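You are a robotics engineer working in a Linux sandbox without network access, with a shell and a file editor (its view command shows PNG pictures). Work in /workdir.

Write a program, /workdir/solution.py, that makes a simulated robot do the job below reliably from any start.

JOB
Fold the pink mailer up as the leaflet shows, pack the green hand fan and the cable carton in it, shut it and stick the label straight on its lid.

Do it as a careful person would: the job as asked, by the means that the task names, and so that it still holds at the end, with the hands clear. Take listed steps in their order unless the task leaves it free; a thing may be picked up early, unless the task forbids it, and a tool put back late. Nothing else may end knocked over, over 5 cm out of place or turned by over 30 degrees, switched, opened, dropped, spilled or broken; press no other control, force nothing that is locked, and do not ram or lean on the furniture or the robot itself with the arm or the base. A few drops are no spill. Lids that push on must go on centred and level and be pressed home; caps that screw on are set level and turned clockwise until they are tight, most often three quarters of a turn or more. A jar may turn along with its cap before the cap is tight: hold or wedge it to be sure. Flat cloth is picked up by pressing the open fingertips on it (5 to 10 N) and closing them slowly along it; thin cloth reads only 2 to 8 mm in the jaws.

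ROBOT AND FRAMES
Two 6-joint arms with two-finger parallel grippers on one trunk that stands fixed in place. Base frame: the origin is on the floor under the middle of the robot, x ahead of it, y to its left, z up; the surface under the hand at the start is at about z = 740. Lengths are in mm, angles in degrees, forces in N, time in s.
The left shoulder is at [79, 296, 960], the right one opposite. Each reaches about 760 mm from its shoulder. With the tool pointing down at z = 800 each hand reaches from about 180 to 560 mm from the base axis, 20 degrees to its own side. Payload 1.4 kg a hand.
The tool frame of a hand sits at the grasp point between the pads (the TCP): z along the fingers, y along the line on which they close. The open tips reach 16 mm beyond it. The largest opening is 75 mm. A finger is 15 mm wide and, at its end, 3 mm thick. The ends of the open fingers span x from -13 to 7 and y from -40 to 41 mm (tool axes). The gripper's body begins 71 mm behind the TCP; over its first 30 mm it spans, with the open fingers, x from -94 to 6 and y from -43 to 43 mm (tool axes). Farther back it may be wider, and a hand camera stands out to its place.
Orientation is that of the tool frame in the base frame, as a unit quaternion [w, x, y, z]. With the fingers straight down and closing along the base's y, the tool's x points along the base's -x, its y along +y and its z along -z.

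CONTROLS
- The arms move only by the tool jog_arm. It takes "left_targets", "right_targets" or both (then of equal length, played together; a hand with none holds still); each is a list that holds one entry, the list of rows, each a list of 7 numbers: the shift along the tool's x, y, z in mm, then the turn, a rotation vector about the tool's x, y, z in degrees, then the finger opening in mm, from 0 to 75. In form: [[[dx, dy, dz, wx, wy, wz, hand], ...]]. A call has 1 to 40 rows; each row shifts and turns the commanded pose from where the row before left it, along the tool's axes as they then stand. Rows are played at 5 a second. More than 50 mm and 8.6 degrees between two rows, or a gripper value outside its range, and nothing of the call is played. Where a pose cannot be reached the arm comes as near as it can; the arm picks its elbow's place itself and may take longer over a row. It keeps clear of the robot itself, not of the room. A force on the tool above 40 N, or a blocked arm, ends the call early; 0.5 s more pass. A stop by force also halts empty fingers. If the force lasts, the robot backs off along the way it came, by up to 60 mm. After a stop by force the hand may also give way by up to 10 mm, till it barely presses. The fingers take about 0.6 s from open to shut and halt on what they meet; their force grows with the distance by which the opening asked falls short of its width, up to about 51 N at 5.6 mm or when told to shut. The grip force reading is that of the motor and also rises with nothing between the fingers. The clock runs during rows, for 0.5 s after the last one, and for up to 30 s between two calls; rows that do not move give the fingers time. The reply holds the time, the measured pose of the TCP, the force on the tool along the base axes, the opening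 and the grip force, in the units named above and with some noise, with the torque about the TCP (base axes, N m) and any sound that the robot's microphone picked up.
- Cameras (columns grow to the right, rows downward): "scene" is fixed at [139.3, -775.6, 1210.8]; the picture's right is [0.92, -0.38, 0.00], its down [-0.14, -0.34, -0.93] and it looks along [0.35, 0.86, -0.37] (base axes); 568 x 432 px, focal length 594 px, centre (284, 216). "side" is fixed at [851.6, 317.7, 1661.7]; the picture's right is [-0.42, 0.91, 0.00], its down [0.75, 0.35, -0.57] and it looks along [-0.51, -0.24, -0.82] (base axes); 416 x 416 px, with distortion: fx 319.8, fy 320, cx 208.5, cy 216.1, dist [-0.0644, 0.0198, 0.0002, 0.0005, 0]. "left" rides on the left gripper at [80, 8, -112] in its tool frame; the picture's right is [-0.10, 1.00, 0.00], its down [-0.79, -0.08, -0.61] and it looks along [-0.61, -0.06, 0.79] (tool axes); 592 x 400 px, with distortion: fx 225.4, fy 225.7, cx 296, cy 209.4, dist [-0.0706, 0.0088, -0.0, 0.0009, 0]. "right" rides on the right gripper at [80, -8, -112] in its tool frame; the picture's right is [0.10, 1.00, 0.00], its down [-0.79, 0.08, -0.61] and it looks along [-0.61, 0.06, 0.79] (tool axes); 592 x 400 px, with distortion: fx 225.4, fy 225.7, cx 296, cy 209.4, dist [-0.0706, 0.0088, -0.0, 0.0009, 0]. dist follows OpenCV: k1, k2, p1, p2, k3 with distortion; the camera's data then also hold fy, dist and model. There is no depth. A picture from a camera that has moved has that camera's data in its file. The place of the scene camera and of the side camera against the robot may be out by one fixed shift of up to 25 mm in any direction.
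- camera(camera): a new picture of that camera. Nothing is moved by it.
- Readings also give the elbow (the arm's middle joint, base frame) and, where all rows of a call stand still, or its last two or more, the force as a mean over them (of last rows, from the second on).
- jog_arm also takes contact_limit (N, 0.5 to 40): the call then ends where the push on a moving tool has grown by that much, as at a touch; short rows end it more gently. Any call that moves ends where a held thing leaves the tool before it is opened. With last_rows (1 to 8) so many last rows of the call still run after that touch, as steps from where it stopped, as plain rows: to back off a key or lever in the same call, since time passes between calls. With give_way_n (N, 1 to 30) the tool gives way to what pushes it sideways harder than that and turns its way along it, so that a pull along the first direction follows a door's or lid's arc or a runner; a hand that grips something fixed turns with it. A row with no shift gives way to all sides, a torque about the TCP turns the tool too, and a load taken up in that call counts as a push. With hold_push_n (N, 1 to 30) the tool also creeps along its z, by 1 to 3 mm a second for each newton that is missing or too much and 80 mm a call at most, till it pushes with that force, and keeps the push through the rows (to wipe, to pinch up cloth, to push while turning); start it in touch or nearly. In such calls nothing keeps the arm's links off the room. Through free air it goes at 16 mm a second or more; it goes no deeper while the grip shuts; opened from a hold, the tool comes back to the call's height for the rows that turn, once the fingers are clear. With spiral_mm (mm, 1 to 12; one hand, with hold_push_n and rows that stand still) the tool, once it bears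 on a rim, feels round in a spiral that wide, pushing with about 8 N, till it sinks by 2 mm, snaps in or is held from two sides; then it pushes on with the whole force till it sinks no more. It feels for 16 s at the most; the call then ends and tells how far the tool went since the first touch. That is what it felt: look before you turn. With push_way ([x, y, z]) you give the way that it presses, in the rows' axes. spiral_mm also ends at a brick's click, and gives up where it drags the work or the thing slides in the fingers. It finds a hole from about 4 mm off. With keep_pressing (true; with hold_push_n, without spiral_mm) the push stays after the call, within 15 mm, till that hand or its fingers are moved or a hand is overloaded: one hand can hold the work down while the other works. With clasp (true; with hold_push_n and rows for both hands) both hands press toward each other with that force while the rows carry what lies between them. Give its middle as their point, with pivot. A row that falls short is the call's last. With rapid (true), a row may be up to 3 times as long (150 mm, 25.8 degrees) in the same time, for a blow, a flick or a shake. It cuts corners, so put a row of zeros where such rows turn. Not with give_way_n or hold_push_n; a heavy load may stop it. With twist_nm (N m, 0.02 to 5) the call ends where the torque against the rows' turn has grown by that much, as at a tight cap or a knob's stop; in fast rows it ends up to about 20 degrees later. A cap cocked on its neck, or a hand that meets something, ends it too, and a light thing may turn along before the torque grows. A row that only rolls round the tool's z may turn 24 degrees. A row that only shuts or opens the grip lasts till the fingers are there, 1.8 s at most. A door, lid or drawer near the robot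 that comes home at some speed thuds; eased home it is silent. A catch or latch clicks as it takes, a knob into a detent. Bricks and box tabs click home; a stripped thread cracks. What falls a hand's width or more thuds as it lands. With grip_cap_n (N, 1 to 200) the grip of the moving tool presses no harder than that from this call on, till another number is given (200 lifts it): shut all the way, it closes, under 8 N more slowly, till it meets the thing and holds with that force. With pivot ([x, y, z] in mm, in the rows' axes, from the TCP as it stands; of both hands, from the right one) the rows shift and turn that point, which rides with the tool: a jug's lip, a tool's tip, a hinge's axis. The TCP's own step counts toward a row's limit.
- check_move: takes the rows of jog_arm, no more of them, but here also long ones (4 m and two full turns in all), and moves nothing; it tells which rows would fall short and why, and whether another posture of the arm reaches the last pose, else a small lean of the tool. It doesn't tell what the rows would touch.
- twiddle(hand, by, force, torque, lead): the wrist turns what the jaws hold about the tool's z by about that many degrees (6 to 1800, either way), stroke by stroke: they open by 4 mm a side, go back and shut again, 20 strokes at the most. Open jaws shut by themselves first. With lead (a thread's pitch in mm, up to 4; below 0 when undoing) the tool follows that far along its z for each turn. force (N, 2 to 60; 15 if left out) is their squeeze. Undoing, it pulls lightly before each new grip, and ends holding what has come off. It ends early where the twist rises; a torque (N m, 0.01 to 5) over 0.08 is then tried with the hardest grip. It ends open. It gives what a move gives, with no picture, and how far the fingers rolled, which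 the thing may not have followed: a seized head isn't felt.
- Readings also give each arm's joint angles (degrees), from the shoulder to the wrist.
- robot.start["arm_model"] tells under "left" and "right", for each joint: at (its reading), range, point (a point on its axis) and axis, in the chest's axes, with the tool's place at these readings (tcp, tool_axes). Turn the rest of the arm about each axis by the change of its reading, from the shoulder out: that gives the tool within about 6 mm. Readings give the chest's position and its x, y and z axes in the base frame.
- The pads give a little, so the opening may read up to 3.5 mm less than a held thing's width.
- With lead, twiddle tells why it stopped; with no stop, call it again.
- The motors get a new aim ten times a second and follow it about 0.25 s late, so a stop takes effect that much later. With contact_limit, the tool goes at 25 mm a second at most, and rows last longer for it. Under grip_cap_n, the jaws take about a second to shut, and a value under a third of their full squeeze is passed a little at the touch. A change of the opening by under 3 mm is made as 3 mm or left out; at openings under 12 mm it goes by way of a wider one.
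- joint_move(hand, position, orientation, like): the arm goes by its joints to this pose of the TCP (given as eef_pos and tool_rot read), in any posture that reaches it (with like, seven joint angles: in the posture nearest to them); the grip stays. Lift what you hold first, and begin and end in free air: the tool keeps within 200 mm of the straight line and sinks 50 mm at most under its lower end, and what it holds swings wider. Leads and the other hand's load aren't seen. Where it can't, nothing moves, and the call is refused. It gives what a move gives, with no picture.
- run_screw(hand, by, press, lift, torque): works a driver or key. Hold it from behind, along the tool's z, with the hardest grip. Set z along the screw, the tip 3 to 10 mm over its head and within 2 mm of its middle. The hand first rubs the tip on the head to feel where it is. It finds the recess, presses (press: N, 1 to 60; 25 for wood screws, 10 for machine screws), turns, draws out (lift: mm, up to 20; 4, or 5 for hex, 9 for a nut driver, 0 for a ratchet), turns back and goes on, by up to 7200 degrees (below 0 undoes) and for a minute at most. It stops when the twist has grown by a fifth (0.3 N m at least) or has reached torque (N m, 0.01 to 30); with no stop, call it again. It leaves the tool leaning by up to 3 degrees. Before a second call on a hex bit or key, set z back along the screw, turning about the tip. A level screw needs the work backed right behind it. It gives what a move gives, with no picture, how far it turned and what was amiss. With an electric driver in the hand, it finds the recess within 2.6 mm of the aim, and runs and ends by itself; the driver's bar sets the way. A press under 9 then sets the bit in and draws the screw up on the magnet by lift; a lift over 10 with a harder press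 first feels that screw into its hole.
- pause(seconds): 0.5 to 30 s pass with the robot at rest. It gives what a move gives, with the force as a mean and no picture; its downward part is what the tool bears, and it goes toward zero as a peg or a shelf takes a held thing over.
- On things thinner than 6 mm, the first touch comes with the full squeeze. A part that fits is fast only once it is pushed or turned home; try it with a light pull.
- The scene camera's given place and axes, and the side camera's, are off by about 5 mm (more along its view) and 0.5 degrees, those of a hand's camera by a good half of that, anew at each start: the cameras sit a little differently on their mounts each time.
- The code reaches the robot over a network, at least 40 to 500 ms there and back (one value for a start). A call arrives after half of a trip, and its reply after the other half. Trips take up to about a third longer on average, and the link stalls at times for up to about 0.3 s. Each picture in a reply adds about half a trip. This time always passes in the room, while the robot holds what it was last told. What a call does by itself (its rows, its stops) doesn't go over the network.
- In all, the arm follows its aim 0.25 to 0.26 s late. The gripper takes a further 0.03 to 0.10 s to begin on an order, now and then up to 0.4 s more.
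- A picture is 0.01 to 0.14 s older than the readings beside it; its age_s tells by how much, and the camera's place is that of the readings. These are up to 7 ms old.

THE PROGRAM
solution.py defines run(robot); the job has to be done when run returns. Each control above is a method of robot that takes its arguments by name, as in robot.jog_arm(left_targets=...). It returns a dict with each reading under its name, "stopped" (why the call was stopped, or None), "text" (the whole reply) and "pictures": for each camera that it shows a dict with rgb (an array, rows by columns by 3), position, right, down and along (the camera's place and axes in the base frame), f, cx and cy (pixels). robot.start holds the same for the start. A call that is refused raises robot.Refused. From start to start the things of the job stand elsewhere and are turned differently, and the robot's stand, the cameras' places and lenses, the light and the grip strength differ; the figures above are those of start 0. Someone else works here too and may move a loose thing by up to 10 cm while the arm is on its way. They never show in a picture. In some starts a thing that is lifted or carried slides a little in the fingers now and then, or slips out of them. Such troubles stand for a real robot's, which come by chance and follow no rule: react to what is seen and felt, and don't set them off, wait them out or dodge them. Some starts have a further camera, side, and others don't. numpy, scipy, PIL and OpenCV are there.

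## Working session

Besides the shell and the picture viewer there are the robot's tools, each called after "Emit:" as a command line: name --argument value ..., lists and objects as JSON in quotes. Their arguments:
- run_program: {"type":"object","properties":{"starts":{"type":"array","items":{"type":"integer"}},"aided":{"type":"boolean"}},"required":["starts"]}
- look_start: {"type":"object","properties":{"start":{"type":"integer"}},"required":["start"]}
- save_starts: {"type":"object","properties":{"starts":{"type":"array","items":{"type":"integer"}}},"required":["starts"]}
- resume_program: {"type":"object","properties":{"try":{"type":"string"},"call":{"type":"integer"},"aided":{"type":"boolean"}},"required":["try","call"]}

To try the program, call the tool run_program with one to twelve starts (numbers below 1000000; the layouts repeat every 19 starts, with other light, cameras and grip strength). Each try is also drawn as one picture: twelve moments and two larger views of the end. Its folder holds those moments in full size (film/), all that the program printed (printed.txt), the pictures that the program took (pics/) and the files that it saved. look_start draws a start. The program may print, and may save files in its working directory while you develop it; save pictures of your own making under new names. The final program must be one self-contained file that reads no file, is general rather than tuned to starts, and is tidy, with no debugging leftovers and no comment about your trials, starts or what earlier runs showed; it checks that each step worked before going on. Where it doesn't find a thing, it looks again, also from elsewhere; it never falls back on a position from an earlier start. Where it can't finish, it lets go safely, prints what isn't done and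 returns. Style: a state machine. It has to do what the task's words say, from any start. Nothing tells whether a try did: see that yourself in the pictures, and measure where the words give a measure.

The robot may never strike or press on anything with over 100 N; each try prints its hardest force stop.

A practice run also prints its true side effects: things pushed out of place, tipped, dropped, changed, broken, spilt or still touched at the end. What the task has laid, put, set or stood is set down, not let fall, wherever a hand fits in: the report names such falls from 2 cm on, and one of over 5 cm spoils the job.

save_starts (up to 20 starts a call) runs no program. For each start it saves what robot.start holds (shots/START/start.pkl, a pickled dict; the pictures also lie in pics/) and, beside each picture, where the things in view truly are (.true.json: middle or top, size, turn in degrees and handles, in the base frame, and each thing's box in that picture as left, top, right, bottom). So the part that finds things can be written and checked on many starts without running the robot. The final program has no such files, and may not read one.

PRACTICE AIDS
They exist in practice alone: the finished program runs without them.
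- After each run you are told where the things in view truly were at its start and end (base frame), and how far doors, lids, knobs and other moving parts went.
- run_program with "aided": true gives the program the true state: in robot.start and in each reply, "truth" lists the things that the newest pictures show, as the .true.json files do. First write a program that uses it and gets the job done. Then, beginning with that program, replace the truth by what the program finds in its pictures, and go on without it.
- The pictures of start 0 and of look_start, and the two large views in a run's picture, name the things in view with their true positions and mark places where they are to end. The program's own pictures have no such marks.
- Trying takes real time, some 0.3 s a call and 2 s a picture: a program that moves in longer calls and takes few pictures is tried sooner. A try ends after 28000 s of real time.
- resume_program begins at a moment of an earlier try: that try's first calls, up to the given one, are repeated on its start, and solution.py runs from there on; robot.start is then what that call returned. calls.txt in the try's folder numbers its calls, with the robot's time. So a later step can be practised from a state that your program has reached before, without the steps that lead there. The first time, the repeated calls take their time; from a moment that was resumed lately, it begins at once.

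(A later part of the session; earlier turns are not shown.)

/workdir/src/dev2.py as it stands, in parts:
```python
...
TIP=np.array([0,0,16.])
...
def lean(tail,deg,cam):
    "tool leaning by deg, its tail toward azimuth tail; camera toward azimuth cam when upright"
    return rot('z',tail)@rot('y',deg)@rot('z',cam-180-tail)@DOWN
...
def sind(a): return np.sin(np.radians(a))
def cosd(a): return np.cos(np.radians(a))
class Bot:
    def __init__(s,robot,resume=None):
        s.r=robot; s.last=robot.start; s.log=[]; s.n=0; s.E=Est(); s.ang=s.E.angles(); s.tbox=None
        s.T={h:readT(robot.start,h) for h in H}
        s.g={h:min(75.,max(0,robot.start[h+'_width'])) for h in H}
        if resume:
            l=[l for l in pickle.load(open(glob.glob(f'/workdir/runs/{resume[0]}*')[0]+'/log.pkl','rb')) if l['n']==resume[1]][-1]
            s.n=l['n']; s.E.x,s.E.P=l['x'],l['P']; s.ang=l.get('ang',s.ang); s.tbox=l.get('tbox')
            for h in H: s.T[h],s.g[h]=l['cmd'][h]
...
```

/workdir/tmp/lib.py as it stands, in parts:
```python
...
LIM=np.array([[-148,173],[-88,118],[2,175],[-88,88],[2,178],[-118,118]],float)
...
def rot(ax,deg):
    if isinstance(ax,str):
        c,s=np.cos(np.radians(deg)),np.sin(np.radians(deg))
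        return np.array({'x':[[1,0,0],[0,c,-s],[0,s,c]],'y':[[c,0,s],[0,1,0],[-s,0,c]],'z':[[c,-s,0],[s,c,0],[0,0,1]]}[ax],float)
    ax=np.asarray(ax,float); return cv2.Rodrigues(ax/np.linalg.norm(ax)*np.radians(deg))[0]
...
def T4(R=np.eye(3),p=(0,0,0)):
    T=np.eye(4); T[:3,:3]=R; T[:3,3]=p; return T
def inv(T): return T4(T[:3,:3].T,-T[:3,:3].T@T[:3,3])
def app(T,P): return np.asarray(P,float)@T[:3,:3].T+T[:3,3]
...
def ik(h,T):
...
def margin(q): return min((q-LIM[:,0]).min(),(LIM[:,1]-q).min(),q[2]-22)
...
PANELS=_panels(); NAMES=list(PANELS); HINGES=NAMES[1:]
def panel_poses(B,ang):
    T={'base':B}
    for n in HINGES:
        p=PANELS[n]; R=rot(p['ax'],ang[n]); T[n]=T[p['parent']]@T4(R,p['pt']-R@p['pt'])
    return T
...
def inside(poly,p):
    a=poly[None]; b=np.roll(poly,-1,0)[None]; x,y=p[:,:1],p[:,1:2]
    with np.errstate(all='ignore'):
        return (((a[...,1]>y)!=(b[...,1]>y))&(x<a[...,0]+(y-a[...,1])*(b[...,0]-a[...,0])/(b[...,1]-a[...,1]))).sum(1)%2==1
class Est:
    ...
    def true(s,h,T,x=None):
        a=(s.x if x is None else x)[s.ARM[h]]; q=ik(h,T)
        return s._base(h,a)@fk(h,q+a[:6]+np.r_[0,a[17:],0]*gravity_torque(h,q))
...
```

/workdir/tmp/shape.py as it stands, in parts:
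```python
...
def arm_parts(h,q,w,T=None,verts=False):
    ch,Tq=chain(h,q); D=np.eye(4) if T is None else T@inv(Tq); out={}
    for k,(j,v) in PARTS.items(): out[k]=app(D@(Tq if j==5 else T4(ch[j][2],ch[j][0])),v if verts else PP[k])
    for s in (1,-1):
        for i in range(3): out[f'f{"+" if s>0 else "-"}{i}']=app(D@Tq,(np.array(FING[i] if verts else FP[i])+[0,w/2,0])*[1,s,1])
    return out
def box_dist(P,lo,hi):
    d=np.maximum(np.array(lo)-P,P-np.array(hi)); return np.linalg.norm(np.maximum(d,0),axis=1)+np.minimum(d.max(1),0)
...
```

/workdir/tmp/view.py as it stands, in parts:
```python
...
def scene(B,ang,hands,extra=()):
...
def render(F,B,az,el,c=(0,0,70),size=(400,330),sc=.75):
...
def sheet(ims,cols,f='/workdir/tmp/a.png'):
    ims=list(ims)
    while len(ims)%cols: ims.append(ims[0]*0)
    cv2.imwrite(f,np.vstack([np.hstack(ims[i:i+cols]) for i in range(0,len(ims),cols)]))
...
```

View /workdir/start0/pics/000_scene.png

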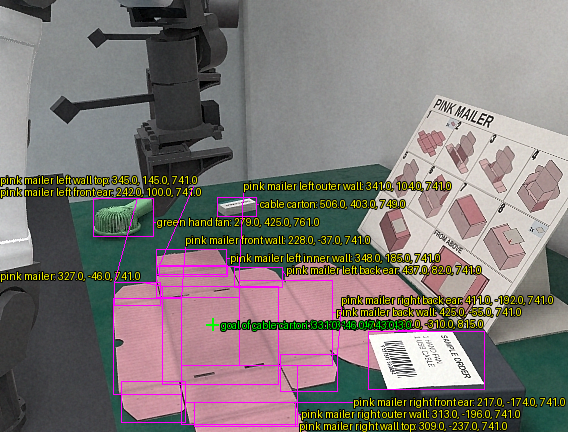

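```bash
cd /workdir; cat src/e8.py; echo ------; cat src/e9.py; cat runs/020_start2/printed.txt; python3 - <<'E'
import json
t=json.load(open('shots/2/pics/000_scene.true.json'))
for x in (t if isinstance(t,list) else t.get('things',t)): print(x)
E
```

```text
def run(robot):
    b=Bot(robot)
    try:
        b.calibrate()
        R=lean(90,14,180); at=(0,37.5,16)
        b.go(left=[W((98,176,30),R,75,at)],right=[W((-10,-60,20),lean(-90,10,-90))],tag='hold',joint=True)
        b.go(right=[W((-10,-60,2),lean(-90,10,-90)),W((-10,-60,-30),lean(-90,10,-90))],tag='hold',speed=10)
        b.pic('scene')
        for face,tilts in (('pad',(7,14,22)),('out',(11,17))):
          for tilt in tilts:
            R=lean(90,tilt,180); at,g=((0,37.5,16),75) if face=='pad' else ((0,-3,16),0); res=''
            b.go(left=[W((98,176,30),R,75,(0,37.5,16))]); b.look('left',loose=2,quiet=True)
            for z in (-2,-7):
              for push in (10,18,27):
                if b.ang['bearL']>.3: b.go(left=[W((98,155,16),R,g,at),W((98,155,-3),R,g,at),W((98,155,14),R,g,at)],speed=10)
                b.go(left=[W((98,172,14),R,g,at)]*2+[W((98,171,z),R,g,at),W((98,167-push,z),R,g,at)],speed=7); p=b.where('left',at)
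                b.go(left=[W((98,167-push,15),R,g,at)],speed=6); res+=f" | z{z} p{push}: {p[1]-167:.0f},{p[2]:.0f} -> {b.ang['bearL']:.0f}"
                b.go(left=[W((98,167-push,8),R,g,at),W((98,176,14),R,g,at)],speed=12)
            print(face,tilt,res)
    finally: b.save()
------
def run(robot):
    b=Bot(robot,('018',16))
    try:
        R=lean(90,10,180); at=(0,37.5,16)
        for a in (2,4,6,8,10,12,14,16,16,16,18,20,23,26,30,35,40,45,50,55):
            b.go(left=[W((98,110+57*cosd(a)-28+a/7,57*sind(a)+min(8,a)),R,75,at)],speed=8,tag='lift'); e=b.ang['bearL']
            print(a,'%.1f'%b.last['time_s'],e,b.where('left',at)-[98,110+57*cosd(e),1.5+57*sind(e)],b.last['left_ft_force'])
            if e<3 and a>10: break
    finally: b.save()
#17 push l[ 98 124   6] e[ 0 43 -3] F[1 9 5] w75 [318.0, -9.0, 741.0, -2.0, 0]
#18 lift l[ 98 124  18] e[  0  44 -14] F[ 2  5 -2] w75 bearL=11 back=0
#19 lift l[ 98 119  32] e[  0  44 -11] F[0 8 1] w75 bearL=26 back=0
#20 lift l[ 98 113  42] e[ 0 42 -8] F[0 7 2] w75 bearL=38 back=0
#21 lift l[ 98 105  51] e[ 0 39 -5] F[1 6 4] w75 bearL=50 back=0
#22 off l[ 99 226  68] e[ 1  1 -2] F[ 1  0 -1] w0 bearL=25 back=0
#23 low l[102 179   5] e[ 2 -1  0] F[0 0 1] w0 bearL=25 back=0 lid=-0 wingL=-0
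#24 wedge l[115 115   4] e[-1  5  1] F[0 2 1] w0 bearL=58 back=0 lid=-0 wingL=0
#25 30 l[109 119  17] e[  0  13 -14] F[ 3  2 -3] w0 bearL=61 back=5 lid=-0 wingL=0
#26 60 l[ 93 114  43] e[ 4  8 -7] F[ 2  1 -2] w0 bearL=89 back=0 lid=-0 wingL=0
#28 dip l[115 117  10] e[-1  1 -1] F[-2  1  1] w0 bearL=64 back=0 lid=-0 wingL=0
#29 away l[ 94 217  55] e[-6 -3 -5] F[ 0 -2 -2] w0 bearL=46 back=0 lid=-0 wingL=0
#30 drag r[ -8 -55   1] e[  2 -45  31] F[ -2 -10  22] w0 [318.0, -10.0, 741.0, -2.0, 0]
#31 drag r[ -8 -59   1] e[ 2  1 31] F[-3 -1 25] w0 [318.0, -10.0, 741.0, -2.0, 0]
#32 drag r[ -9 -45   2] e[  1 -35  14] F[ 1 -6 13] w0 [319.0, -3.0, 741.0, -2.0, 0]
#33 drag r[ -9 -49   3] e[ 1 11 15] F[-1  2 11] w0 [319.0, -2.0, 741.0, -2.0, 0]
{'name': 'pink mailer', 'centre': [318.0, -10.0, 741.0], 'size': [226.0, 123.0, 3.0], 'yaw': -92.0, 'tilt': 0, 'foot_top_z': [740.0, 743.0], 'box': [178, 239, 260, 302]}
{'name': 'green hand fan', 'centre': [248.0, 391.0, 761.0], 'size': [92.0, 189.0, 42.0], 'yaw': -166.0, 'tilt': 4, 'foot_top_z': [733.0, 789.0], 'handles': [[239.0, 426.0, 756.0]], 'box': [182, 171, 223, 202]}
{'name': 'pink mailer inside', 'top': [322.0, -10.0, 743.0], 'size': [182.0, 96.0], 'yaw': -92.0}
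{'name': 'cable carton', 'centre': [532.0, 304.0, 749.0], 'size': [75.0, 40.0, 18.0], 'yaw': -173.0, 'tilt': 0, 'foot_top_z': [740.0, 758.0], 'box': [305, 190, 341, 205]}
{'name': 'label', 'centre': [503.0, -377.0, 815.0], 'size': [100.0, 100.0, 0.0], 'yaw': -97.0, 'tilt': 0, 'foot_top_z': [814.0, 816.0], 'box': [335, 331, 439, 391]}
{'name': 'pink mailer left inner wall', 'centre': [325.0, 222.0, 741.0], 'handles': [[326.0, 252.0, 741.0]], 'moves': 'turns', 'axis': [1.0, -0.03, 0.0], 'pivot': [324.0, 186.0, 741.0], 'now': 0.0, 'shut_open': [90.0, 0.0], 'box': [201, 209, 258, 223]}
{'name': 'pink mailer left wall top', 'centre': [324.0, 182.0, 741.0], 'moves': 'turns', 'axis': [1.0, -0.03, 0.0], 'pivot': [324.0, 179.0, 741.0], 'now': 0.0, 'shut_open': [90.0, 0.0], 'box': [200, 222, 258, 224]}
{'name': 'pink mailer left outer wall', 'centre': [322.0, 141.0, 741.0], 'moves': 'turns', 'axis': [1.0, -0.03, 0.0], 'pivot': [321.0, 104.0, 741.0], 'now': 0.0, 'shut_open': [90.0, 0.0], 'box': [194, 224, 260, 240]}
{'name': 'pink mailer left back ear', 'centre': [420.0, 125.0, 741.0], 'handles': [[416.0, 147.0, 741.0]], 'moves': 'turns', 'axis': [1.0, -0.03, 0.0], 'pivot': [421.0, 97.0, 741.0], 'now': 0.0, 'shut_open': [90.0, 0.0], 'box': [261, 227, 298, 240]}
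{'name': 'pink mailer right front ear', 'centre': [216.0, -144.0, 741.0], 'handles': [[220.0, -166.0, 741.0]], 'moves': 'turns', 'axis': [-1.0, 0.03, 0.0], 'pivot': [215.0, -116.0, 741.0], 'now': -0.0, 'shut_open': [90.0, 0.0], 'box': [128, 300, 177, 323]}
{'name': 'pink mailer right outer wall', 'centre': [313.0, -160.0, 741.0], 'moves': 'turns', 'axis': [-1.0, 0.03, 0.0], 'pivot': [315.0, -123.0, 741.0], 'now': -0.0, 'shut_open': [90.0, 0.0], 'box': [170, 300, 260, 331]}
{'name': 'pink mailer left front ear', 'centre': [224.0, 131.0, 741.0], 'handles': [[229.0, 153.0, 741.0]], 'moves': 'turns', 'axis': [1.0, -0.03, 0.0], 'pivot': [222.0, 103.0, 741.0], 'now': -0.0, 'shut_open': [90.0, 0.0], 'box': [156, 228, 196, 241]}
{'name': 'pink mailer front wall', 'centre': [219.0, -7.0, 741.0], 'moves': 'turns', 'axis': [0.03, 1.0, 0.0], 'pivot': [256.0, -8.0, 741.0], 'now': 0.0, 'shut_open': [90.0, 0.0], 'box': [129, 240, 195, 302]}
{'name': 'pink mailer right wall top', 'centre': [312.0, -201.0, 741.0], 'moves': 'turns', 'axis': [-1.0, 0.03, 0.0], 'pivot': [312.0, -198.0, 741.0], 'now': 0.0, 'shut_open': [90.0, 0.0], 'box': [173, 328, 257, 332]}
{'name': 'pink mailer right back ear', 'centre': [412.0, -150.0, 741.0], 'handles': [[407.0, -172.0, 741.0]], 'moves': 'turns', 'axis': [-1.0, 0.03, 0.0], 'pivot': [414.0, -122.0, 741.0], 'now': 0.0, 'shut_open': [90.0, 0.0], 'box': [262, 298, 307, 321]}
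{'name': 'pink mailer right inner wall', 'centre': [311.0, -242.0, 741.0], 'handles': [[310.0, -271.0, 741.0]], 'moves': 'turns', 'axis': [-1.0, 0.03, 0.0], 'pivot': [312.0, -205.0, 741.0], 'now': 0.0, 'shut_open': [90.0, 0.0], 'box': [167, 330, 257, 367]}
```

```bash
cd /workdir; cat tmp/tops.py; python3 - <<'E'
import json
for s in range(19):
    d={}
    import glob
    for f in glob.glob(f'shots/{s}/pics/*.true.json'):
        t=json.load(open(f))
        for x in (t if isinstance(t,list) else t['things']): d[x['name']]=x
    m=d['pink mailer']; f=d.get('green hand fan'); c=d.get('cable carton'); l=d.get('label')
    g=lambda x:(int(x['centre'][0]),int(x['centre'][1]),int(x['yaw'])) if x else None
    print(s,(int(m['centre'][0]),int(m['centre'][1]),int(m['yaw']+90)),'fan',g(f),'carton',g(c),'label',g(l),'side' if glob.glob(f'shots/{s}/pics/*side.png') else '')
E
```

```text
from lib import *
import json,glob
out=[]
for s in range(19):
    st=pickle.load(open(f'/workdir/shots/{s}/start.pkl','rb')); P=st['pictures']
    X,Y=np.meshgrid(np.arange(950,50,-3.),np.arange(560,-560,-3.),indexing='ij')
    im=np.zeros(X.shape+(3,),np.uint8)
    for cam in ('scene','side'):
        if cam not in P: continue
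        pic=P[cam]; Q=app(inv(camT(pic)),np.stack([X,Y,X*0+741],-1)); uv=project(pic,Q).astype(np.float32)
        r=cv2.remap(pic['rgb'],uv[...,0],uv[...,1],cv2.INTER_LINEAR); m=r.sum(2)>0; im[m]=r[m]
    im=im[...,::-1].copy()
    px=lambda p:np.int32(np.c_[(560-p[:,1])/3,(950-p[:,0])/3])
    for p in PANELS.values(): cv2.polylines(im,[px(p['poly']+[320,0])],True,(0,255,255),1)
    th={t['name']:t for f in glob.glob(f'/workdir/shots/{s}/pics/*.true.json') for t in json.load(open(f))['things']}
    for n in ('green hand fan','cable carton','label'):
        if n in th:
            t=th[n]; c=np.array([[1,1],[1,-1],[-1,-1],[-1,1]])*t['size'][:2]/2
            cv2.polylines(im,[px(c@rot('z',t['yaw'])[:2,:2].T+t['centre'][:2])],True,(0,0,255),1)
    cv2.putText(im,str(s),(5,20),0,.7,(255,255,255),2); out.append(im)
out.append(out[0]*0)
cv2.imwrite('/workdir/tmp/a.png',np.vstack([np.hstack(out[i:i+5]) for i in range(0,20,5)]))
0 (327, -46, -5) fan (279, 425, 143) carton (506, 403, -171) label (492, -310, -108) side
1 (367, -78, -2) fan (505, 377, -164) carton (360, 300, 2) label (452, -356, -101) side
2 (318, -10, -2) fan (248, 391, -166) carton (532, 304, -173) label (503, -377, -97) side
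3 (410, 41, 8) fan (330, 285, -86) carton (520, 351, -24) label (479, -373, -54) side
4 (395, -92, -30) fan (449, 422, -127) carton (436, 246, -107) label (497, -419, -99) side
5 (414, -67, -10) fan (458, 382, 167) carton (573, 234, 67) label (588, -370, -75) side
6 (430, -28, 6) fan (728, 237, 166) carton (593, 243, -65) label (632, -412, -70) side
7 (357, -175, -13) fan (465, 271, 48) carton (546, 35, 129) label (486, -446, -113) side
8 (316, 0, 11) fan (347, 365, -149) carton (561, 283, -143) label (605, -279, -115) side
9 (251, -68, 0) fan (313, 449, -39) carton (358, 255, -149) label (498, -370, -63) side
10 (442, -86, -32) fan (428, 334, 174) carton (733, 152, -118) label (629, -447, -70) side
11 (301, -20, 11) fan (408, 396, -162) carton (619, 236, 30) label (469, -449, -67) side
12 (358, -121, 1) fan (324, 396, -133) carton (487, 158, 4) label (503, -381, -66) side
13 (306, -161, -23) fan (311, 274, -21) carton (471, 235, 108) label (493, -437, -105) side
14 (351, 18, 34) fan (257, 363, 169) carton (427, 356, 126) label (546, -324, -67) side
15 (427, -104, -7) fan (533, 200, -5) carton (346, 206, -7) label (650, -397, -119) side
16 (319, -138, -11) fan (451, 196, -20) carton (315, 374, -121) label (441, -435, -107) side
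17 (369, 75, 2) fan (432, 439, -150) carton (605, 401, -83) label (514, -243, -90) side
18 (307, 45, 5) fan (309, 414, -179) carton (580, 373, 159) label (508, -278, -109) side
```

```bash
cd /workdir/tmp; sed -e 's/p\[.poly.\]+\[320,0\]/p["poly"]+[380,20]/' tops.py > tops2.py; python3 tops2.py; cp a.png tops.png
```

```text
(no output)
```

View /workdir/tmp/tops.png

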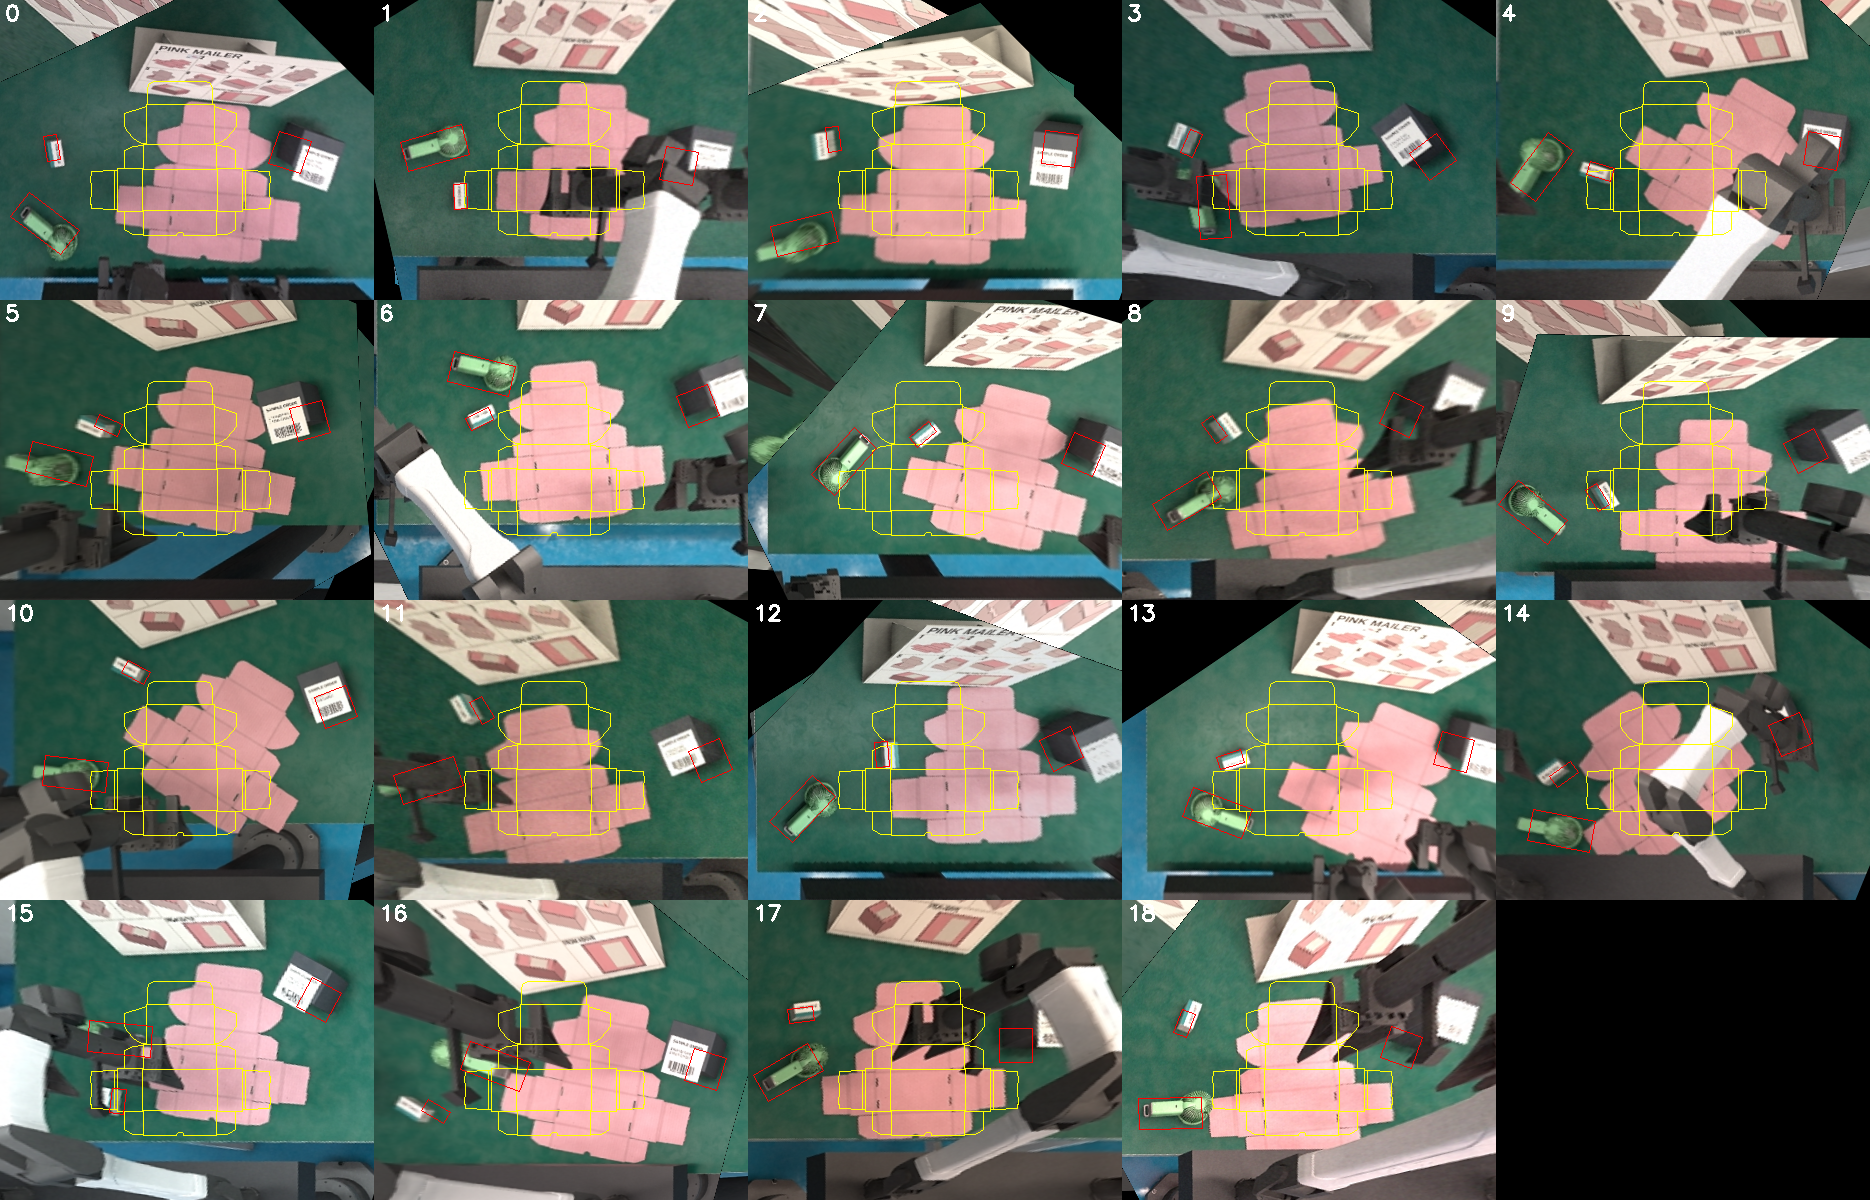

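```bash
cd /workdir/tmp; cat > plan.py <<'E'
from shape import *
from view import scene,render,sheet
exec(open('/workdir/src/dev2.py').read().split('class Bot')[0])
def A(**kw):
    a=dict.fromkeys(HINGES,0.)
    for k,v in kw.items():
        for n in HINGES:
            if n==k or n[:-1]==k: a[n]=v
    return a
def Bx(x=400,y=20,a=0): return T4(rot('z',a),(x,y,740))
def poly_dist(poly,p):
    a=poly[None]; e=np.roll(poly,-1,0)[None]-a; d=p[:,None]-a
    t=np.clip((d*e).sum(2)/(e*e).sum(2),0,1); return np.linalg.norm(d-t[...,None]*e,axis=2).min(1)*~inside(poly,p)
def panel_clear(parts,B,ang,skip=()):
    ks=[k for k in parts if k not in('upper','fore')]; P=np.vstack([parts[k] for k in ks]); ib=np.repeat(np.arange(len(ks)),[len(parts[k]) for k in ks])
    Tp=panel_poses(B,ang); best=(40,'','')
    for n in NAMES:
        Q=app(inv(Tp[n]),P); po=PANELS[n]['poly']; m=(np.abs(Q[:,2]-1.5)<best[0]+2)&(Q[:,:2]>po.min(0)-best[0]).all(1)&(Q[:,:2]<po.max(0)+best[0]).all(1)
        for j,k in enumerate(ks):
            if any(n==s or (isinstance(s,tuple) and n==s[0] and k.startswith(s[1])) for s in skip): m&=ib!=j
        if m.any():
            d=np.hypot(poly_dist(po,Q[m,:2]),np.maximum(np.abs(Q[m,2]-1.5)-1.5,0)); i=d.argmin()
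            if d[i]<best[0]: best=(d[i],ks[ib[m][i]],n)
    return best
def check(h,U,g,B,ang,skip=(),panels=True):
    T=B@U; q=ik(h,T); out={'lim':(margin(q),'q%d'%np.minimum(q-LIM[:,0],LIM[:,1]-q).argmin())}
    if out['lim'][0]<0: return out
    P=arm_parts(h,q,g)
    out['table']=min((V[:,2].min()-740,k) for k,V in P.items() if k[-1]!='0')
    out['plate']=min((box_dist(V,(-200,-450,870),(150,450,920)).min(),k) for k,V in P.items() if k!='upper')
    if panels: out['card']=panel_clear(P,B,ang,skip)
    return out
def worst(o): k=min(o,key=lambda k:o[k][0]); return o[k][0],k,o[k][1:]
def pinch(panel,ang,pt,az,flip):
    "TCP at pt of the flat panel, tail toward azimuth az in its plane"
    z=-np.array([cosd(az),sind(az),0]); y=np.array([0,0,flip]); return panel_poses(np.eye(4),ang)[panel]@T4(np.c_[np.cross(y,z),y,z],[*pt,1.5])
def draw(states,views,B=None,cols=None,**kw):
    B=Bx() if B is None else B; ims=[]
    for v in views:
        for ang,hands in states: ims.append(render(scene(B,ang,{h:(ik(h,B@U),g,B@U) for h,(U,g) in hands.items()}),B,*v,**kw))
    sheet(ims,cols or len(states))
E
cat > p1.py <<'E'
from plan import *
B=Bx(380,20)
for flip in (1,-1):
  for psi in (15,35,55):
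    print('flip',flip,'psi',psi,'camx',pinch('bearL',A(),(105,140),90-psi,flip)[0,0].round(1))
    for e in (75,55,35,20,0,-20,-40):
        row=''
        for th in (0,20,40,60,80,100,120,140,160):
            a=A(back=th,bearL=e); w=worst(check('left',pinch('bearL',a,(105,140),90-psi,flip),3,B,a,('bearL',)))
            row+=' %4d%-5s'%(w[0],w[2][0][:5] if w[0]<8 else '')
        print('%4d'%e,row)
E
time python3 p1.py
```

```text
flip 1 psi 15 camx 1.0
  75   -50q5     -47q5     -45q5     -47q5     -52q5     -61q5     -58q3     -62q3     -54q3   
  55   -60q5     -61q5     -61q5     -61q5     -58q5     -53q5     -56q3     -61q3     -60q3   
  35   -42q5     -42q5     -43q5     -42q5     -42q5     -42q5     -43q3     -56q3     -62q3   
  20   -21q5     -20q5     -19q5     -19q5     -19q5     -21q5     -25q5     -41q3     -56q3   
   0  -100q3     -32q3      -7q3     -50rail   -39rail   -39rail   -50rail   -55rail   -53rail 
 -20  -308q3    -331q3    -297q3    -211q3     -80q3      -1q3     -30rail   -24rail   -15rail 
 -40  -457q3    -559q3    -582q3    -523q3    -387q3    -188q3      -2q3       6rail    11     
flip 1 psi 35 camx 0.8
  75   -58q5     -54q5     -51q5     -49q5     -50q5     -56q5     -56q5     -58q3     -60q3   
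  55   -46q5     -48q5     -50q5     -51q5     -51q5     -48q5     -43q3     -57q3     -60q3   
  35   -63q3     -24q5     -25q5     -25q5     -25q5     -25q5     -24q5     -44q3     -56q3   
  20  -154q3      -7q3      -2q5      -2q5      -1q5      -2q5      -2q5     -22q3     -44q3   
   0  -324q3    -186q3     -19q3     -22rail    -8rail    -8rail   -22rail   -34rail    -4q3   
 -20  -506q3    -451q3    -328q3    -148q3     -15rail     0rail     0rail     1rail     0rail 
 -40  -672q3    -690q3    -616q3    -458q3    -233q3      -2q3      11        11        11     
flip 1 psi 55 camx 0.6
  75  -351q3     -61q5     -56q5     -52q5     -50q5     -50q5     -57q5     -53q5     -57q3   
  55  -332q3     -39q5     -42q5     -45q5     -47q5     -46q5     -43q5     -46q3     -57q3   
  35  -367q3     -88q3     -17q5     -18q5     -19q5     -20q5     -18q5     -34q3     -52q3   
  20  -428q3    -187q3      -2q3       1q5       0q5       0q5     -13rail   -14q3     -43q3   
   0  -543q3    -363q3    -128q3       0boom     0boom     0boom     0boom   -10rail   -19q3   
 -20  -682q3    -564q3    -368q3    -118q3       1cam      1cam      1cam      1cam      1cam  
 -40  -826q3    -763q3    -604q3    -367q3     -80q3       2cam      2cam      2cam      2cam  
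flip -1 psi 15 camx -1.0
  75   -26q3      11        11        11         3cam    -34q3     -66q3     -78q3     -79q3   
  55     6q3      11        11        11         0cam    -32q3     -64q3     -76q3     -80q3   
  35   -26q3       9         9         9        -8cam    -12q3     -49q3     -69q3     -79q3   
  20  -129q3       0f+2      0f+2      0f+2    -15cam    -36cam    -23q3     -53q3     -71q3   
   0  -434q3    -277q3     -73q3     -30cam    -26cam    -26cam    -30cam    -29cam    -10q3   
 -20  -606q3    -566q3    -447q3    -263q3     -36q3     -26q5     -25q5     -25q5     -25q5   
 -40  -720q3    -752q3    -689q3    -536q3    -309q3     -41q5     -39q5     -37q5     -35q5   
flip -1 psi 35 camx -0.8
  75  -336q3       0q3       8         8         8        -2cam    -37q3     -66q3     -76q3   
  55  -321q3       0q3       0rail     0rail     0rail     0rail   -34q3     -64q3     -74q3   
  35  -376q3     -79q3       0rail     0rail     0rail     0rail   -15q3     -52q3     -68q3   
  20  -470q3    -205q3       0rail     0rail     0rail     0rail   -15cam    -32q3     -58q3   
   0  -640q3    -440q3    -177q3       0rail     0rail     0rail     0rail     0rail   -27q3   
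 -20  -786q3    -665q3    -456q3    -184q3       0rail     0rail     0rail     0rail     0rail 
 -40  -897q3    -840q3    -680q3    -434q3    -131q3     -18q5     -15q5     -13q5     -12q5   
flip -1 psi 55 camx -0.6
  75  -622q3    -302q3       0rail     0rail     0rail     0rail   -17cam    -37q3     -64q3   
  55  -619q3    -309q3       0rail     0rail     0rail     0rail    -6cam    -36q3     -62q3   
  35  -659q3    -370q3     -40q3       0rail     0rail     0rail     0rail   -26q3     -57q3   
  20  -713q3    -448q3    -130q3       0rail     0rail     0rail     0rail   -11q3     -49q3   
   0  -805q3    -580q3    -285q3       0q3       0rail     0rail     0rail     0rail   -31q3   
 -20  -898q3    -720q3    -454q3    -134q3       0rail     0rail     0rail     0rail    -6q3   
 -40  -981q3    -844q3    -608q3    -301q3      -6q3      -1q5       0rail     0rail     0rail 
real	0m2.916s
user	0m3.034s
sys	0m0.068s
```

```bash
cd /workdir/tmp; cat > p2.py <<'E'
from plan import *
for B,nm in ((Bx(350,20,20),'350,20,20'),(Bx(350,-80,20),'350,-80,20'),(Bx(350,0,35),'350,0,35')):
  for psi,pt in ((30,(112,150)),(42,(112,150))):
    print(nm,'psi',psi)
    for e in (45,30,15,0,-15,-30):
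        row=''
        for th in (0,20,40,60,80,100,120,140,160):
            a=A(back=th,bearL=e); w=worst(check('left',pinch('bearL',a,pt,90-psi,1),3,B,a,('bearL',)))
            row+=' %4d%-5s'%(w[0],w[2][0][:5] if w[0]<8 else '')
        print('%4d'%e,row)
E
time python3 p2.py
```

```text
350,20,20 psi 30
  45   -55q5     -61q5     -56q5     -54q5     -56q5     -59q5     -69q3     -76q3     -77q3   
  30   -36q5     -42q5     -46q5     -48q5     -47q5     -44q3     -65q3     -74q3     -77q3   
  15    -8q5     -15q5     -20q5     -23q5     -23q5     -20q5     -42q3     -62q3     -71q3   
   0   -18q3     -66yawm   -35rail   -24rail    -9rail    -9rail   -24rail   -30q3     -54q3   
 -15   -52q3     -28q3       0q3     -41rail   -15rail    -3rail    -5rail    -7rail   -21q3   
 -30  -132q3     -95q3     -35q3      -5q3     -20rail     3rail    12        21        10     
350,20,20 psi 42
  45   -43q5     -51q5     -57q5     -61q5     -58q5     -61q5     -56q3     -70q3     -77q3   
  30   -22q5     -29q5     -35q5     -39q5     -41q5     -40q5     -57q3     -71q3     -77q3   
  15    -8q3      -4q5     -10q5     -14q5     -17q5     -17q5     -32q3     -62q3     -73q3   
   0   -28q3      -1q3     -22rail    -5rail     8         6q5      -5rail   -34q3     -63q3   
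 -15   -58q3     -26q3     -53yawm   -23rail     4rail    15        10         4rail   -38q3   
 -30  -208q3    -125q3     -26q3     -39rail     0f-2     21        21        16       -11pitch
350,-80,20 psi 30
  45   -44q5     -37q5     -34q5     -35q5     -41q5     -53q5     -47q5     -61q3     -67q3   
  30   -55q5     -49q5     -48q5     -51q5     -57q5     -55q5     -46q3     -59q3     -66q3   
  15   -49q5     -59q5     -59q5     -55q5     -49q5     -40q5     -37q3     -52q3     -62q3   
   0   -16q3     -28q5     -35q5     -33q5     -29q5     -22q5     -13q5     -33q3     -49q3   
 -15   -81q3     -37q3     -61rail   -41rail     0q5      -3rail    -5rail    -7rail   -23q3   
 -30  -115q3    -111q3     -35q3     -58yawm   -20rail     3rail    12        21        11     
350,-80,20 psi 42
  45   -61q5     -50q5     -43q5     -40q5     -40q5     -46q5     -61q5     -48q3     -65q3   
  30   -42q5     -55q5     -61q5     -59q5     -60q5     -57q5     -45q5     -48q3     -63q3   
  15   -13q5     -31q5     -40q5     -44q5     -43q5     -39q5     -30q5     -43q3     -58q3   
   0   -26q3     -46yawm   -12q5     -19q5     -20q5     -18q5     -13q5     -25q3     -48q3   
 -15   -70q3     -21q3     -49rail   -23rail     4q5       2q5       4q5      -3pitch  -24q3   
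 -30  -222q3    -136q3     -17q3     -39rail     0f-2     21        21        20       -11pitch
350,0,35 psi 30
  45   -42q5     -32q5     -27q5     -24q5     -26q5     -35q5     -58q5     -78q3     -84q3   
  30   -56q5     -47q5     -43q5     -44q5     -48q5     -57q5     -61q3     -74q3     -82q3   
  15   -44q5     -57q5     -60q5     -59q5     -54q5     -55q3     -68q3     -75q3     -80q3   
   0   -95yawm   -19q5     -31q5     -33q5     -30q5     -25q5     -51q3     -68q3     -76q3   
 -15   -55q3     -12q3     -66yawm   -41rail   -15rail    -3rail     0q3     -36q3     -61q3   
 -30   -74q3     -49q3      -9q3     -60yawm   -20rail     3rail    12        -1pitch  -16q3   
350,0,35 psi 42
  45   -61q5     -47q5     -37q5     -30q5     -26q5     -25q5     -34q5     -52q3     -87q3   
  30   -41q5     -56q5     -57q5     -52q5     -49q5     -51q5     -61q5     -54q3     -78q3   
  15   -11q5     -29q5     -41q5     -47q5     -49q5     -48q5     -50q3     -60q3     -73q3   
   0    -4q3     -48yawm   -10q5     -19q5     -23q5     -24q5     -34q3     -58q3     -69q3   
 -15   -35q3    -101yawm   -49rail   -23rail     4q5       0q5       0q5     -29q3     -56q3   
 -30   -61q3     -29q3     -91yawm   -39rail     0f-2     21        12         0pitch  -12q3   
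real	0m2.644s
user	0m2.433s
sys	0m0.135s
```

```bash
cd /workdir/tmp; cat > p3.py <<'E'
from plan import *
B=Bx(370,0,0)
FV=np.vstack([(FP[i])*[1,s,1] for i in (0,1) for s in (1,-1)])
def pose(th,R,r,yin=95,g=0):
    a=A(back=th); Tw=panel_poses(np.eye(4),a)['back']; U=T4(R,app(Tw,[61.5+r,yin,0])-R@TIP)
    Q=app(inv(Tw)@U,FV); m=Q[:,1]<110; U[:3,3]-=Tw[:3,2]*Q[m,2].max()
    Q=app(inv(Tw)@U,FV); m=(Q[:,1]>113)&(Q[:,1]<167)&(Q[:,0]<135); a['bearL']=max(0,np.degrees(np.arctan2(Q[m,2],Q[m,1]-110)).max()) if m.any() else 0
    return U,a,app(U,FV)[:,2].min()
if __name__=='__main__':
  for th in (20,30,40,55,70,90):
    res=[]
    for az in (60,75,90,105,120):
        for ln in (30,40,50,60,68):
            for cam in (90,120,150,180,210,240,270):
                for r in (45,62):
                    R=lean(az,ln,cam); U,a,z=pose(th,R,r)
                    if z<3: continue
                    w=worst(check('left',U,0,B,a,(('back','f'),('bearL','f'),('outerL','f'))))
                    res.append((round(w[0]),az,ln,cam,r,round(a['bearL']),*w[2]))
    res.sort(reverse=True); print(th,*res[:7],sep='\n   ')
E
time python3 p3.py
```

```text
20
   (0, 90, 60, 180, 62, 48, 'rail', 'wingL')
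   (-6, 90, 68, 180, 62, 39, 'rail')
   (-7, 105, 68, 180, 62, 45, 'rail')
   (-37, 75, 60, 180, 62, 43, 'q3')
   (-67, 75, 68, 150, 62, 28, 'q3')
   (-370, 60, 68, 150, 62, 0, 'q3')
30
   (3, 120, 60, 210, 62, 62, 'f-1', 'wingL')
   (0, 120, 68, 180, 62, 56, 'rail', 'bearL')
   (0, 120, 60, 180, 62, 66, 'rail', 'bearL')
   (0, 105, 68, 180, 62, 45, 'f-1', 'wingL')
   (0, 105, 60, 180, 62, 52, 'rail', 'wingL')
   (0, 105, 60, 150, 62, 49, 'rail', 'bearL')
   (0, 105, 50, 210, 62, 64, 'rail', 'wingL')
40
   (5, 120, 68, 210, 62, 54, 'rail', 'bearL')
   (1, 120, 60, 210, 62, 61, 'rail', 'wingL')
   (0, 120, 68, 180, 62, 57, 'f+1', 'wingL')
   (0, 120, 68, 180, 45, 57, 'rail', 'bearL')
   (0, 120, 60, 210, 45, 61, 'rail', 'bearL')
   (0, 120, 60, 180, 62, 68, 'f+1', 'wingL')
   (0, 120, 60, 180, 45, 68, 'rail', 'bearL')
55
   (4, 120, 68, 210, 45, 53, 'rail', 'bearL')
   (0, 120, 68, 210, 62, 53, 'rail', 'wingL')
   (0, 120, 68, 180, 62, 56, 'rail', 'wingL')
   (0, 120, 68, 180, 45, 56, 'rail', 'bearL')
   (0, 120, 68, 150, 62, 56, 'rail', 'bearL')
   (0, 120, 60, 240, 62, 41, 'rail')
   (0, 120, 60, 210, 62, 58, 'rail', 'wingL')
70
   (3, 90, 50, 270, 45, 38, 'f-2', 'wingL')
   (3, 75, 50, 240, 45, 17, 'f+2', 'wingL')
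   (2, 75, 60, 210, 62, 0, 'f+0', 'wingL')
   (1, 105, 68, 210, 45, 25, 'rail', 'wingL')
   (1, 105, 50, 270, 45, 52, 'f-2', 'wingL')
   (1, 75, 50, 210, 45, 9, 'f-2', 'wingL')
   (0, 120, 68, 210, 62, 49, 'rail', 'wingL')
90
   (12, 75, 60, 180, 45, 0, 'f-1', 'wingL')
   (10, 75, 68, 180, 45, 0, 'rail')
   (10, 75, 50, 210, 45, 0, 'boom', 'wingL')
   (9, 75, 50, 180, 45, 0, 'f-1', 'wingL')
   (9, 60, 50, 240, 45, 0, 'f+2', 'wingL')
   (7, 60, 50, 210, 45, 0, 'q3')
   (7, 60, 40, 150, 45, 0, 'rail', 'wingL')
real	0m18.149s
user	0m17.860s
sys	0m0.392s
```

```bash
cd /workdir/tmp; cat > p4.py <<'E'
from plan import *
for B,nm in ((Bx(320,0,0),'320,0,0'),(Bx(390,0,0),'390,0,0')):
  for psi in (-20,-5,10):
    print(nm,'psi',psi)
    for e in (60,45,30,15,0,-15,-30):
        row=''
        for th,la in ((0,0),(20,0),(40,0),(60,0),(80,0),(100,0),(120,0),(140,0),(160,0),(160,-30),(160,-60)):
            a=A(back=th,lid=la,wingL=e); w=worst(check('left',pinch('wingL',a,(200,146),90-psi,-1),3,B,a,('wingL',)))
            row+=' %4d%-4s'%(w[0],w[2][0][:4] if w[0]<8 else '')
        print('%4d'%e,row)
E
time python3 p4.py
```

```text
320,0,0 psi -20
  60    25       25       25       -1q3    -60q3    -97q3   -108q3   -109q3   -106q3   -109q3   -108q3  
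  45    25       25       25      -10q3    -59q3    -95q3   -110q3   -115q3   -117q3   -113q3   -108q3  
  30     9       25       16      -19q3    -58q3    -92q3   -113q3   -126q3    -49q3   -123q3   -108q3  
  15   -18rail   10       -6q3    -37q3    -68q3    -97q3    -61q3    -42q3    -28q3    -46q3   -114q3  
   0   -44rail  -17q3    -40q3    -64q3    -88q3    -71q3    -48q3    -25q3     -4q3    -29q3    -55q3  
 -15   -24q3    -37q3    -54q3   -109q3    -86q3    -63q3    -38q3    -13q3     -8q5    -18q3    -47q3  
 -30  -103q2   -160q2   -283q3   -206q3    -96q3    -65q3    -37q3    -32q5    -34q5    -31q5    -48q3  
320,0,0 psi -5
  60    26       26       26       21      -17q3    -86q3   -106q3   -108q3   -103q3   -108q3   -102q3  
  45    26       26       26       24      -17q3    -81q3   -106q3   -110q3   -109q3   -109q3   -104q3  
  30    11       26       26       26      -15q3    -67q3   -102q3   -116q3   -122q3   -113q3    -95q3  
  15   -17rail   13       12       12      -19q3    -63q3   -102q3   -128q3    -40q3   -123q3    -89q3  
   0   -44rail  -14q3    -43q3    -70q3    -86q3    -60q3    -34q3    -10q3    -41yawm  -13q3    -40q3  
 -15  -214q2   -321q3   -226q3    -96q3    -65q3    -44q5    -42q5    -40q5    -37q5    -41q5    -44q5  
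 -30  -373q2   -507q3   -432q3   -285q3    -83q3    -53q5    -55q5    -57q5    -60q5    -56q5    -53q5  
320,0,0 psi 10
  60   -58q3     25       25       25        9      -51q3   -100q3   -107q3   -102q3   -106q3    -89q3  
  45   -45q3     25       25       25       12      -41q3   -101q3   -107q3   -104q3   -152q1    -94q3  
  30   -79q3     26       26       26       21      -15q3    -87q3   -106q3   -108q3   -158q1    -69q3  
  15  -197q3     15       16       16       16       13      -44q3    -94q3   -107q3    -87q3    -14q3  
   0  -528q3   -319q3    -56q3      8        8        7q4      7q4     -8pitc  -59q3      0pitc    6cam 
 -15  -665q3   -556q3   -366q3   -116q3    -28q5    -26q5    -25q5    -24q5    -22q5    -24q5    -26q5  
 -30  -751q3   -697q3   -549q3   -323q3    -57q3    -41q5    -37q5    -33q5    -28q5    -34q5    -40q5  
390,0,0 psi -20
  60    25       25       25        9      -38q3    -77q3    -95q3    -99q3    -96q3    -99q3    -92q3  
  45    25       25       25        2q3    -38q3    -74q3    -95q3   -104q3   -106q3   -102q3    -91q3  
  30     9       25       25       -5q3    -41q3    -73q3    -97q3   -111q3    -63q3   -108q3    -90q3  
  15   -18rail   10        7cam   -22q3    -52q3    -80q3   -104q3    -59q3    -44q3    -63q3    -96q3  
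   0   -44rail  -17cam   -23q3    -47q3    -71q3    -88q3    -64q3    -41q3    -20q3    -46q3    -72q3  
 -15  -100q2   -142q2   -137q2   -213q3   -113q3    -82q3    -54q3    -27q3     -8q5    -33q3    -64q3  
 -30  -322q2   -407q2   -552q3   -483q3   -349q3   -164q3    -55q3    -32q5    -33q5    -31q5    -68q3  
390,0,0 psi -5
  60   -79q2     26       26       26       -3q3    -59q3    -89q3    -97q3    -95q3    -96q3    -83q3  
  45   -47q2     26       26       26       -3q3    -53q3    -87q3    -99q3   -101q3    -97q3    -79q3  
  30   -43q2     26       26       26       -1q3    -45q3    -81q3   -101q3   -110q3    -98q3    -69q3  
  15   -50q2     13       13       12       -6q3    -45q3    -81q3   -108q3    -58q3   -103q3    -66q3  
   0   -44rail   -8cam   -21q3    -50q3   -105q3    -77q3    -52q3    -28q3     -7q3    -31q3    -59q3  
 -15  -466q2   -596q3   -507q3   -352q3   -149q3    -55q3    -43q5    -41q5    -39q5    -42q5    -44q5  
 -30  -632q2   -796q3   -734q3   -586q3   -367q3   -100q3    -54q5    -56q5    -58q5    -55q5    -53q5  
390,0,0 psi 10
  60  -354q3     11       25       25       24      -25q3    -79q3    -94q3    -93q3    -92q3    -61q3  
  45  -342q3      5q3     25       25       25      -16q3    -73q3    -93q3    -95q3    -91q3    -53q3  
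  30  -380q3    -62q2     26       26       26        0q3    -54q3    -87q3    -96q3    -83q3    -30q3  
  15  -508q3   -222q3     16       16       16       16      -19q3    -67q3    -90q3    -58q3     -1cam 
   0  -857q3   -638q3   -348q3    -19q3      8        7q4      7q4      7q4    -30q3      0cam     6cam 
 -15  -978q3   -880q3   -684q3   -412q3    -94q3    -27q5    -26q5    -25q5    -24q5    -25q5    -27q5  
 -30  -1054q3   -1022q3   -879q3   -640q3   -330q3    -42q5    -39q5    -36q5    -33q5    -37q5    -41q5  
real	0m3.003s
user	0m2.840s
sys	0m0.184s
```

```bash
cd /workdir/tmp; cat > p5.py <<'E'
from p3 import *
for wing in (30,50):
 print('wing',wing)
 for az,ln,cam in ((90,50,180),(90,60,180),(80,50,180),(80,55,200),(90,55,210),(100,55,210),(100,60,180),(90,40,180),(80,35,180),(90,45,150)):
    row=''
    for th in (20,30,45,60,75,90,110,130,150,165):
        R=lean(az,ln,cam); U,a,z=pose(th,R,58,96); a['wingL']=wing; e=a['bearL']; a['bearL']=e+3
        w=worst(check('left',U,0,B,a,(('back','f'),('bearL','f'),('outerL','f'))))
        row+=' %3d%-4s e%-2d'%(w[0],(w[2][0][:2]+w[2][-1][:2]) if w[0]<8 else '',e)
    print((az,ln,cam),row)
E
time python3 p5.py
```

```text
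wing 30
(90, 50, 180)    0rawi e58   0rawi e55   0rawi e44   0rawi e18   0rawi e0    3f-wi e0    6f-li e0    9     e0   10     e0   10     e0 
(90, 60, 180)    0rawi e47   0rawi e45   0rawi e37   0rawi e24   2rawi e13   6f-wi e0    7f-li e0    9     e0   10     e0   10     e0 
(80, 50, 180)    0rawi e56   0rawi e49   0rawi e19   0rawi e0    3rawi e0    4f-li e0    7f-li e0   10     e0   10     e0   10     e0 
(80, 55, 200)  -27rara e45 -15rara e37   0rawi e17   4f-wi e7    4f-li e3    6f-li e0    8     e0    9     e0    4rara e0   -8rara e0 
(90, 55, 210)  -27rara e47 -16rara e42   0rawi e26   4rawi e18   4f-li e18   5f-li e6    7f+li e0    8     e0    4rara e0   -8rara e0 
(100, 55, 210)  -19rara e51  -8rara e49   0rawi e40   0rawi e24   4f-wi e23   5f-li e14   6f-li e1    7f+li e0    8     e0    0rain e0 
(100, 60, 180)    0rawi e51   0rawi e50   0rawi e46   0rawi e39   0rawi e25   5rawi e10   5f-li e1    7f-li e0    9     e0   10     e0 
(90, 40, 180)    0rawi e75   0rawi e73   0rawi e33   0rawi e0    0rawi e0    1f-li e0    5f-li e0    8     e0   10     e0   10     e0 
(80, 35, 180)    0rali e64   0rali e0    0rali e0    0rali e0    0rawi e0    1f-li e0    6f-li e0    9     e0   10     e0   10     e0 
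(90, 45, 150)  -16f+f+ e0    0f-li e24   0rali e29   0rali e41   0rawi e0    0rawi e0    6f-li e0    8     e0   10     e0   10     e0 
wing 50
(90, 50, 180)    0rawi e58   0rawi e55   0rawi e44   0rawi e18   4rawi e0    4f-li e0    6f-li e0    9     e0   10     e0   10     e0 
(90, 60, 180)    0rawi e47   0rawi e45   0rawi e37   5rawi e24   8     e13   7f-li e0    7f-li e0    9     e0   10     e0   10     e0 
(80, 50, 180)    0rawi e56   0rawi e49   0rawi e19   0rawi e0    4f-li e0    4f-li e0    7f-li e0   10     e0   10     e0   10     e0 
(80, 55, 200)  -27rara e45 -15rara e37   1rara e17   5f-li e7    4f-li e3    6f-li e0    8     e0    9     e0    4rara e0   -8rara e0 
(90, 55, 210)  -27rara e47 -16rara e42   0rara e26   6f-li e18   4f-li e18   5f-li e6    7f+li e0    8     e0    4rara e0   -8rara e0 
(100, 55, 210)  -19rara e51  -8rara e49   0rawi e40   7f-li e24   5f-li e23   5f-li e14   6f-li e1    7f+li e0    8     e0    0rain e0 
(100, 60, 180)    0rawi e51   0rawi e50   0rawi e46   0rawi e39   6rawi e25   7f-li e10   5f-li e1    7f-li e0    9     e0   10     e0 
(90, 40, 180)    0rawi e75   0rawi e73   0rawi e33   0rawi e0    0rawi e0    1f-li e0    5f-li e0    8     e0   10     e0   10     e0 
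(80, 35, 180)    0rali e64   0rali e0    0rali e0    0rali e0    0rawi e0    1f-li e0    6f-li e0    9     e0   10     e0   10     e0 
(90, 45, 150)  -16f+f+ e0    0f-li e24   0rali e29   0rali e41   0rawi e0    1rawi e0    6f-li e0    8     e0   10     e0   10     e0 
real	0m3.937s
user	0m4.056s
sys	0m0.064s
```

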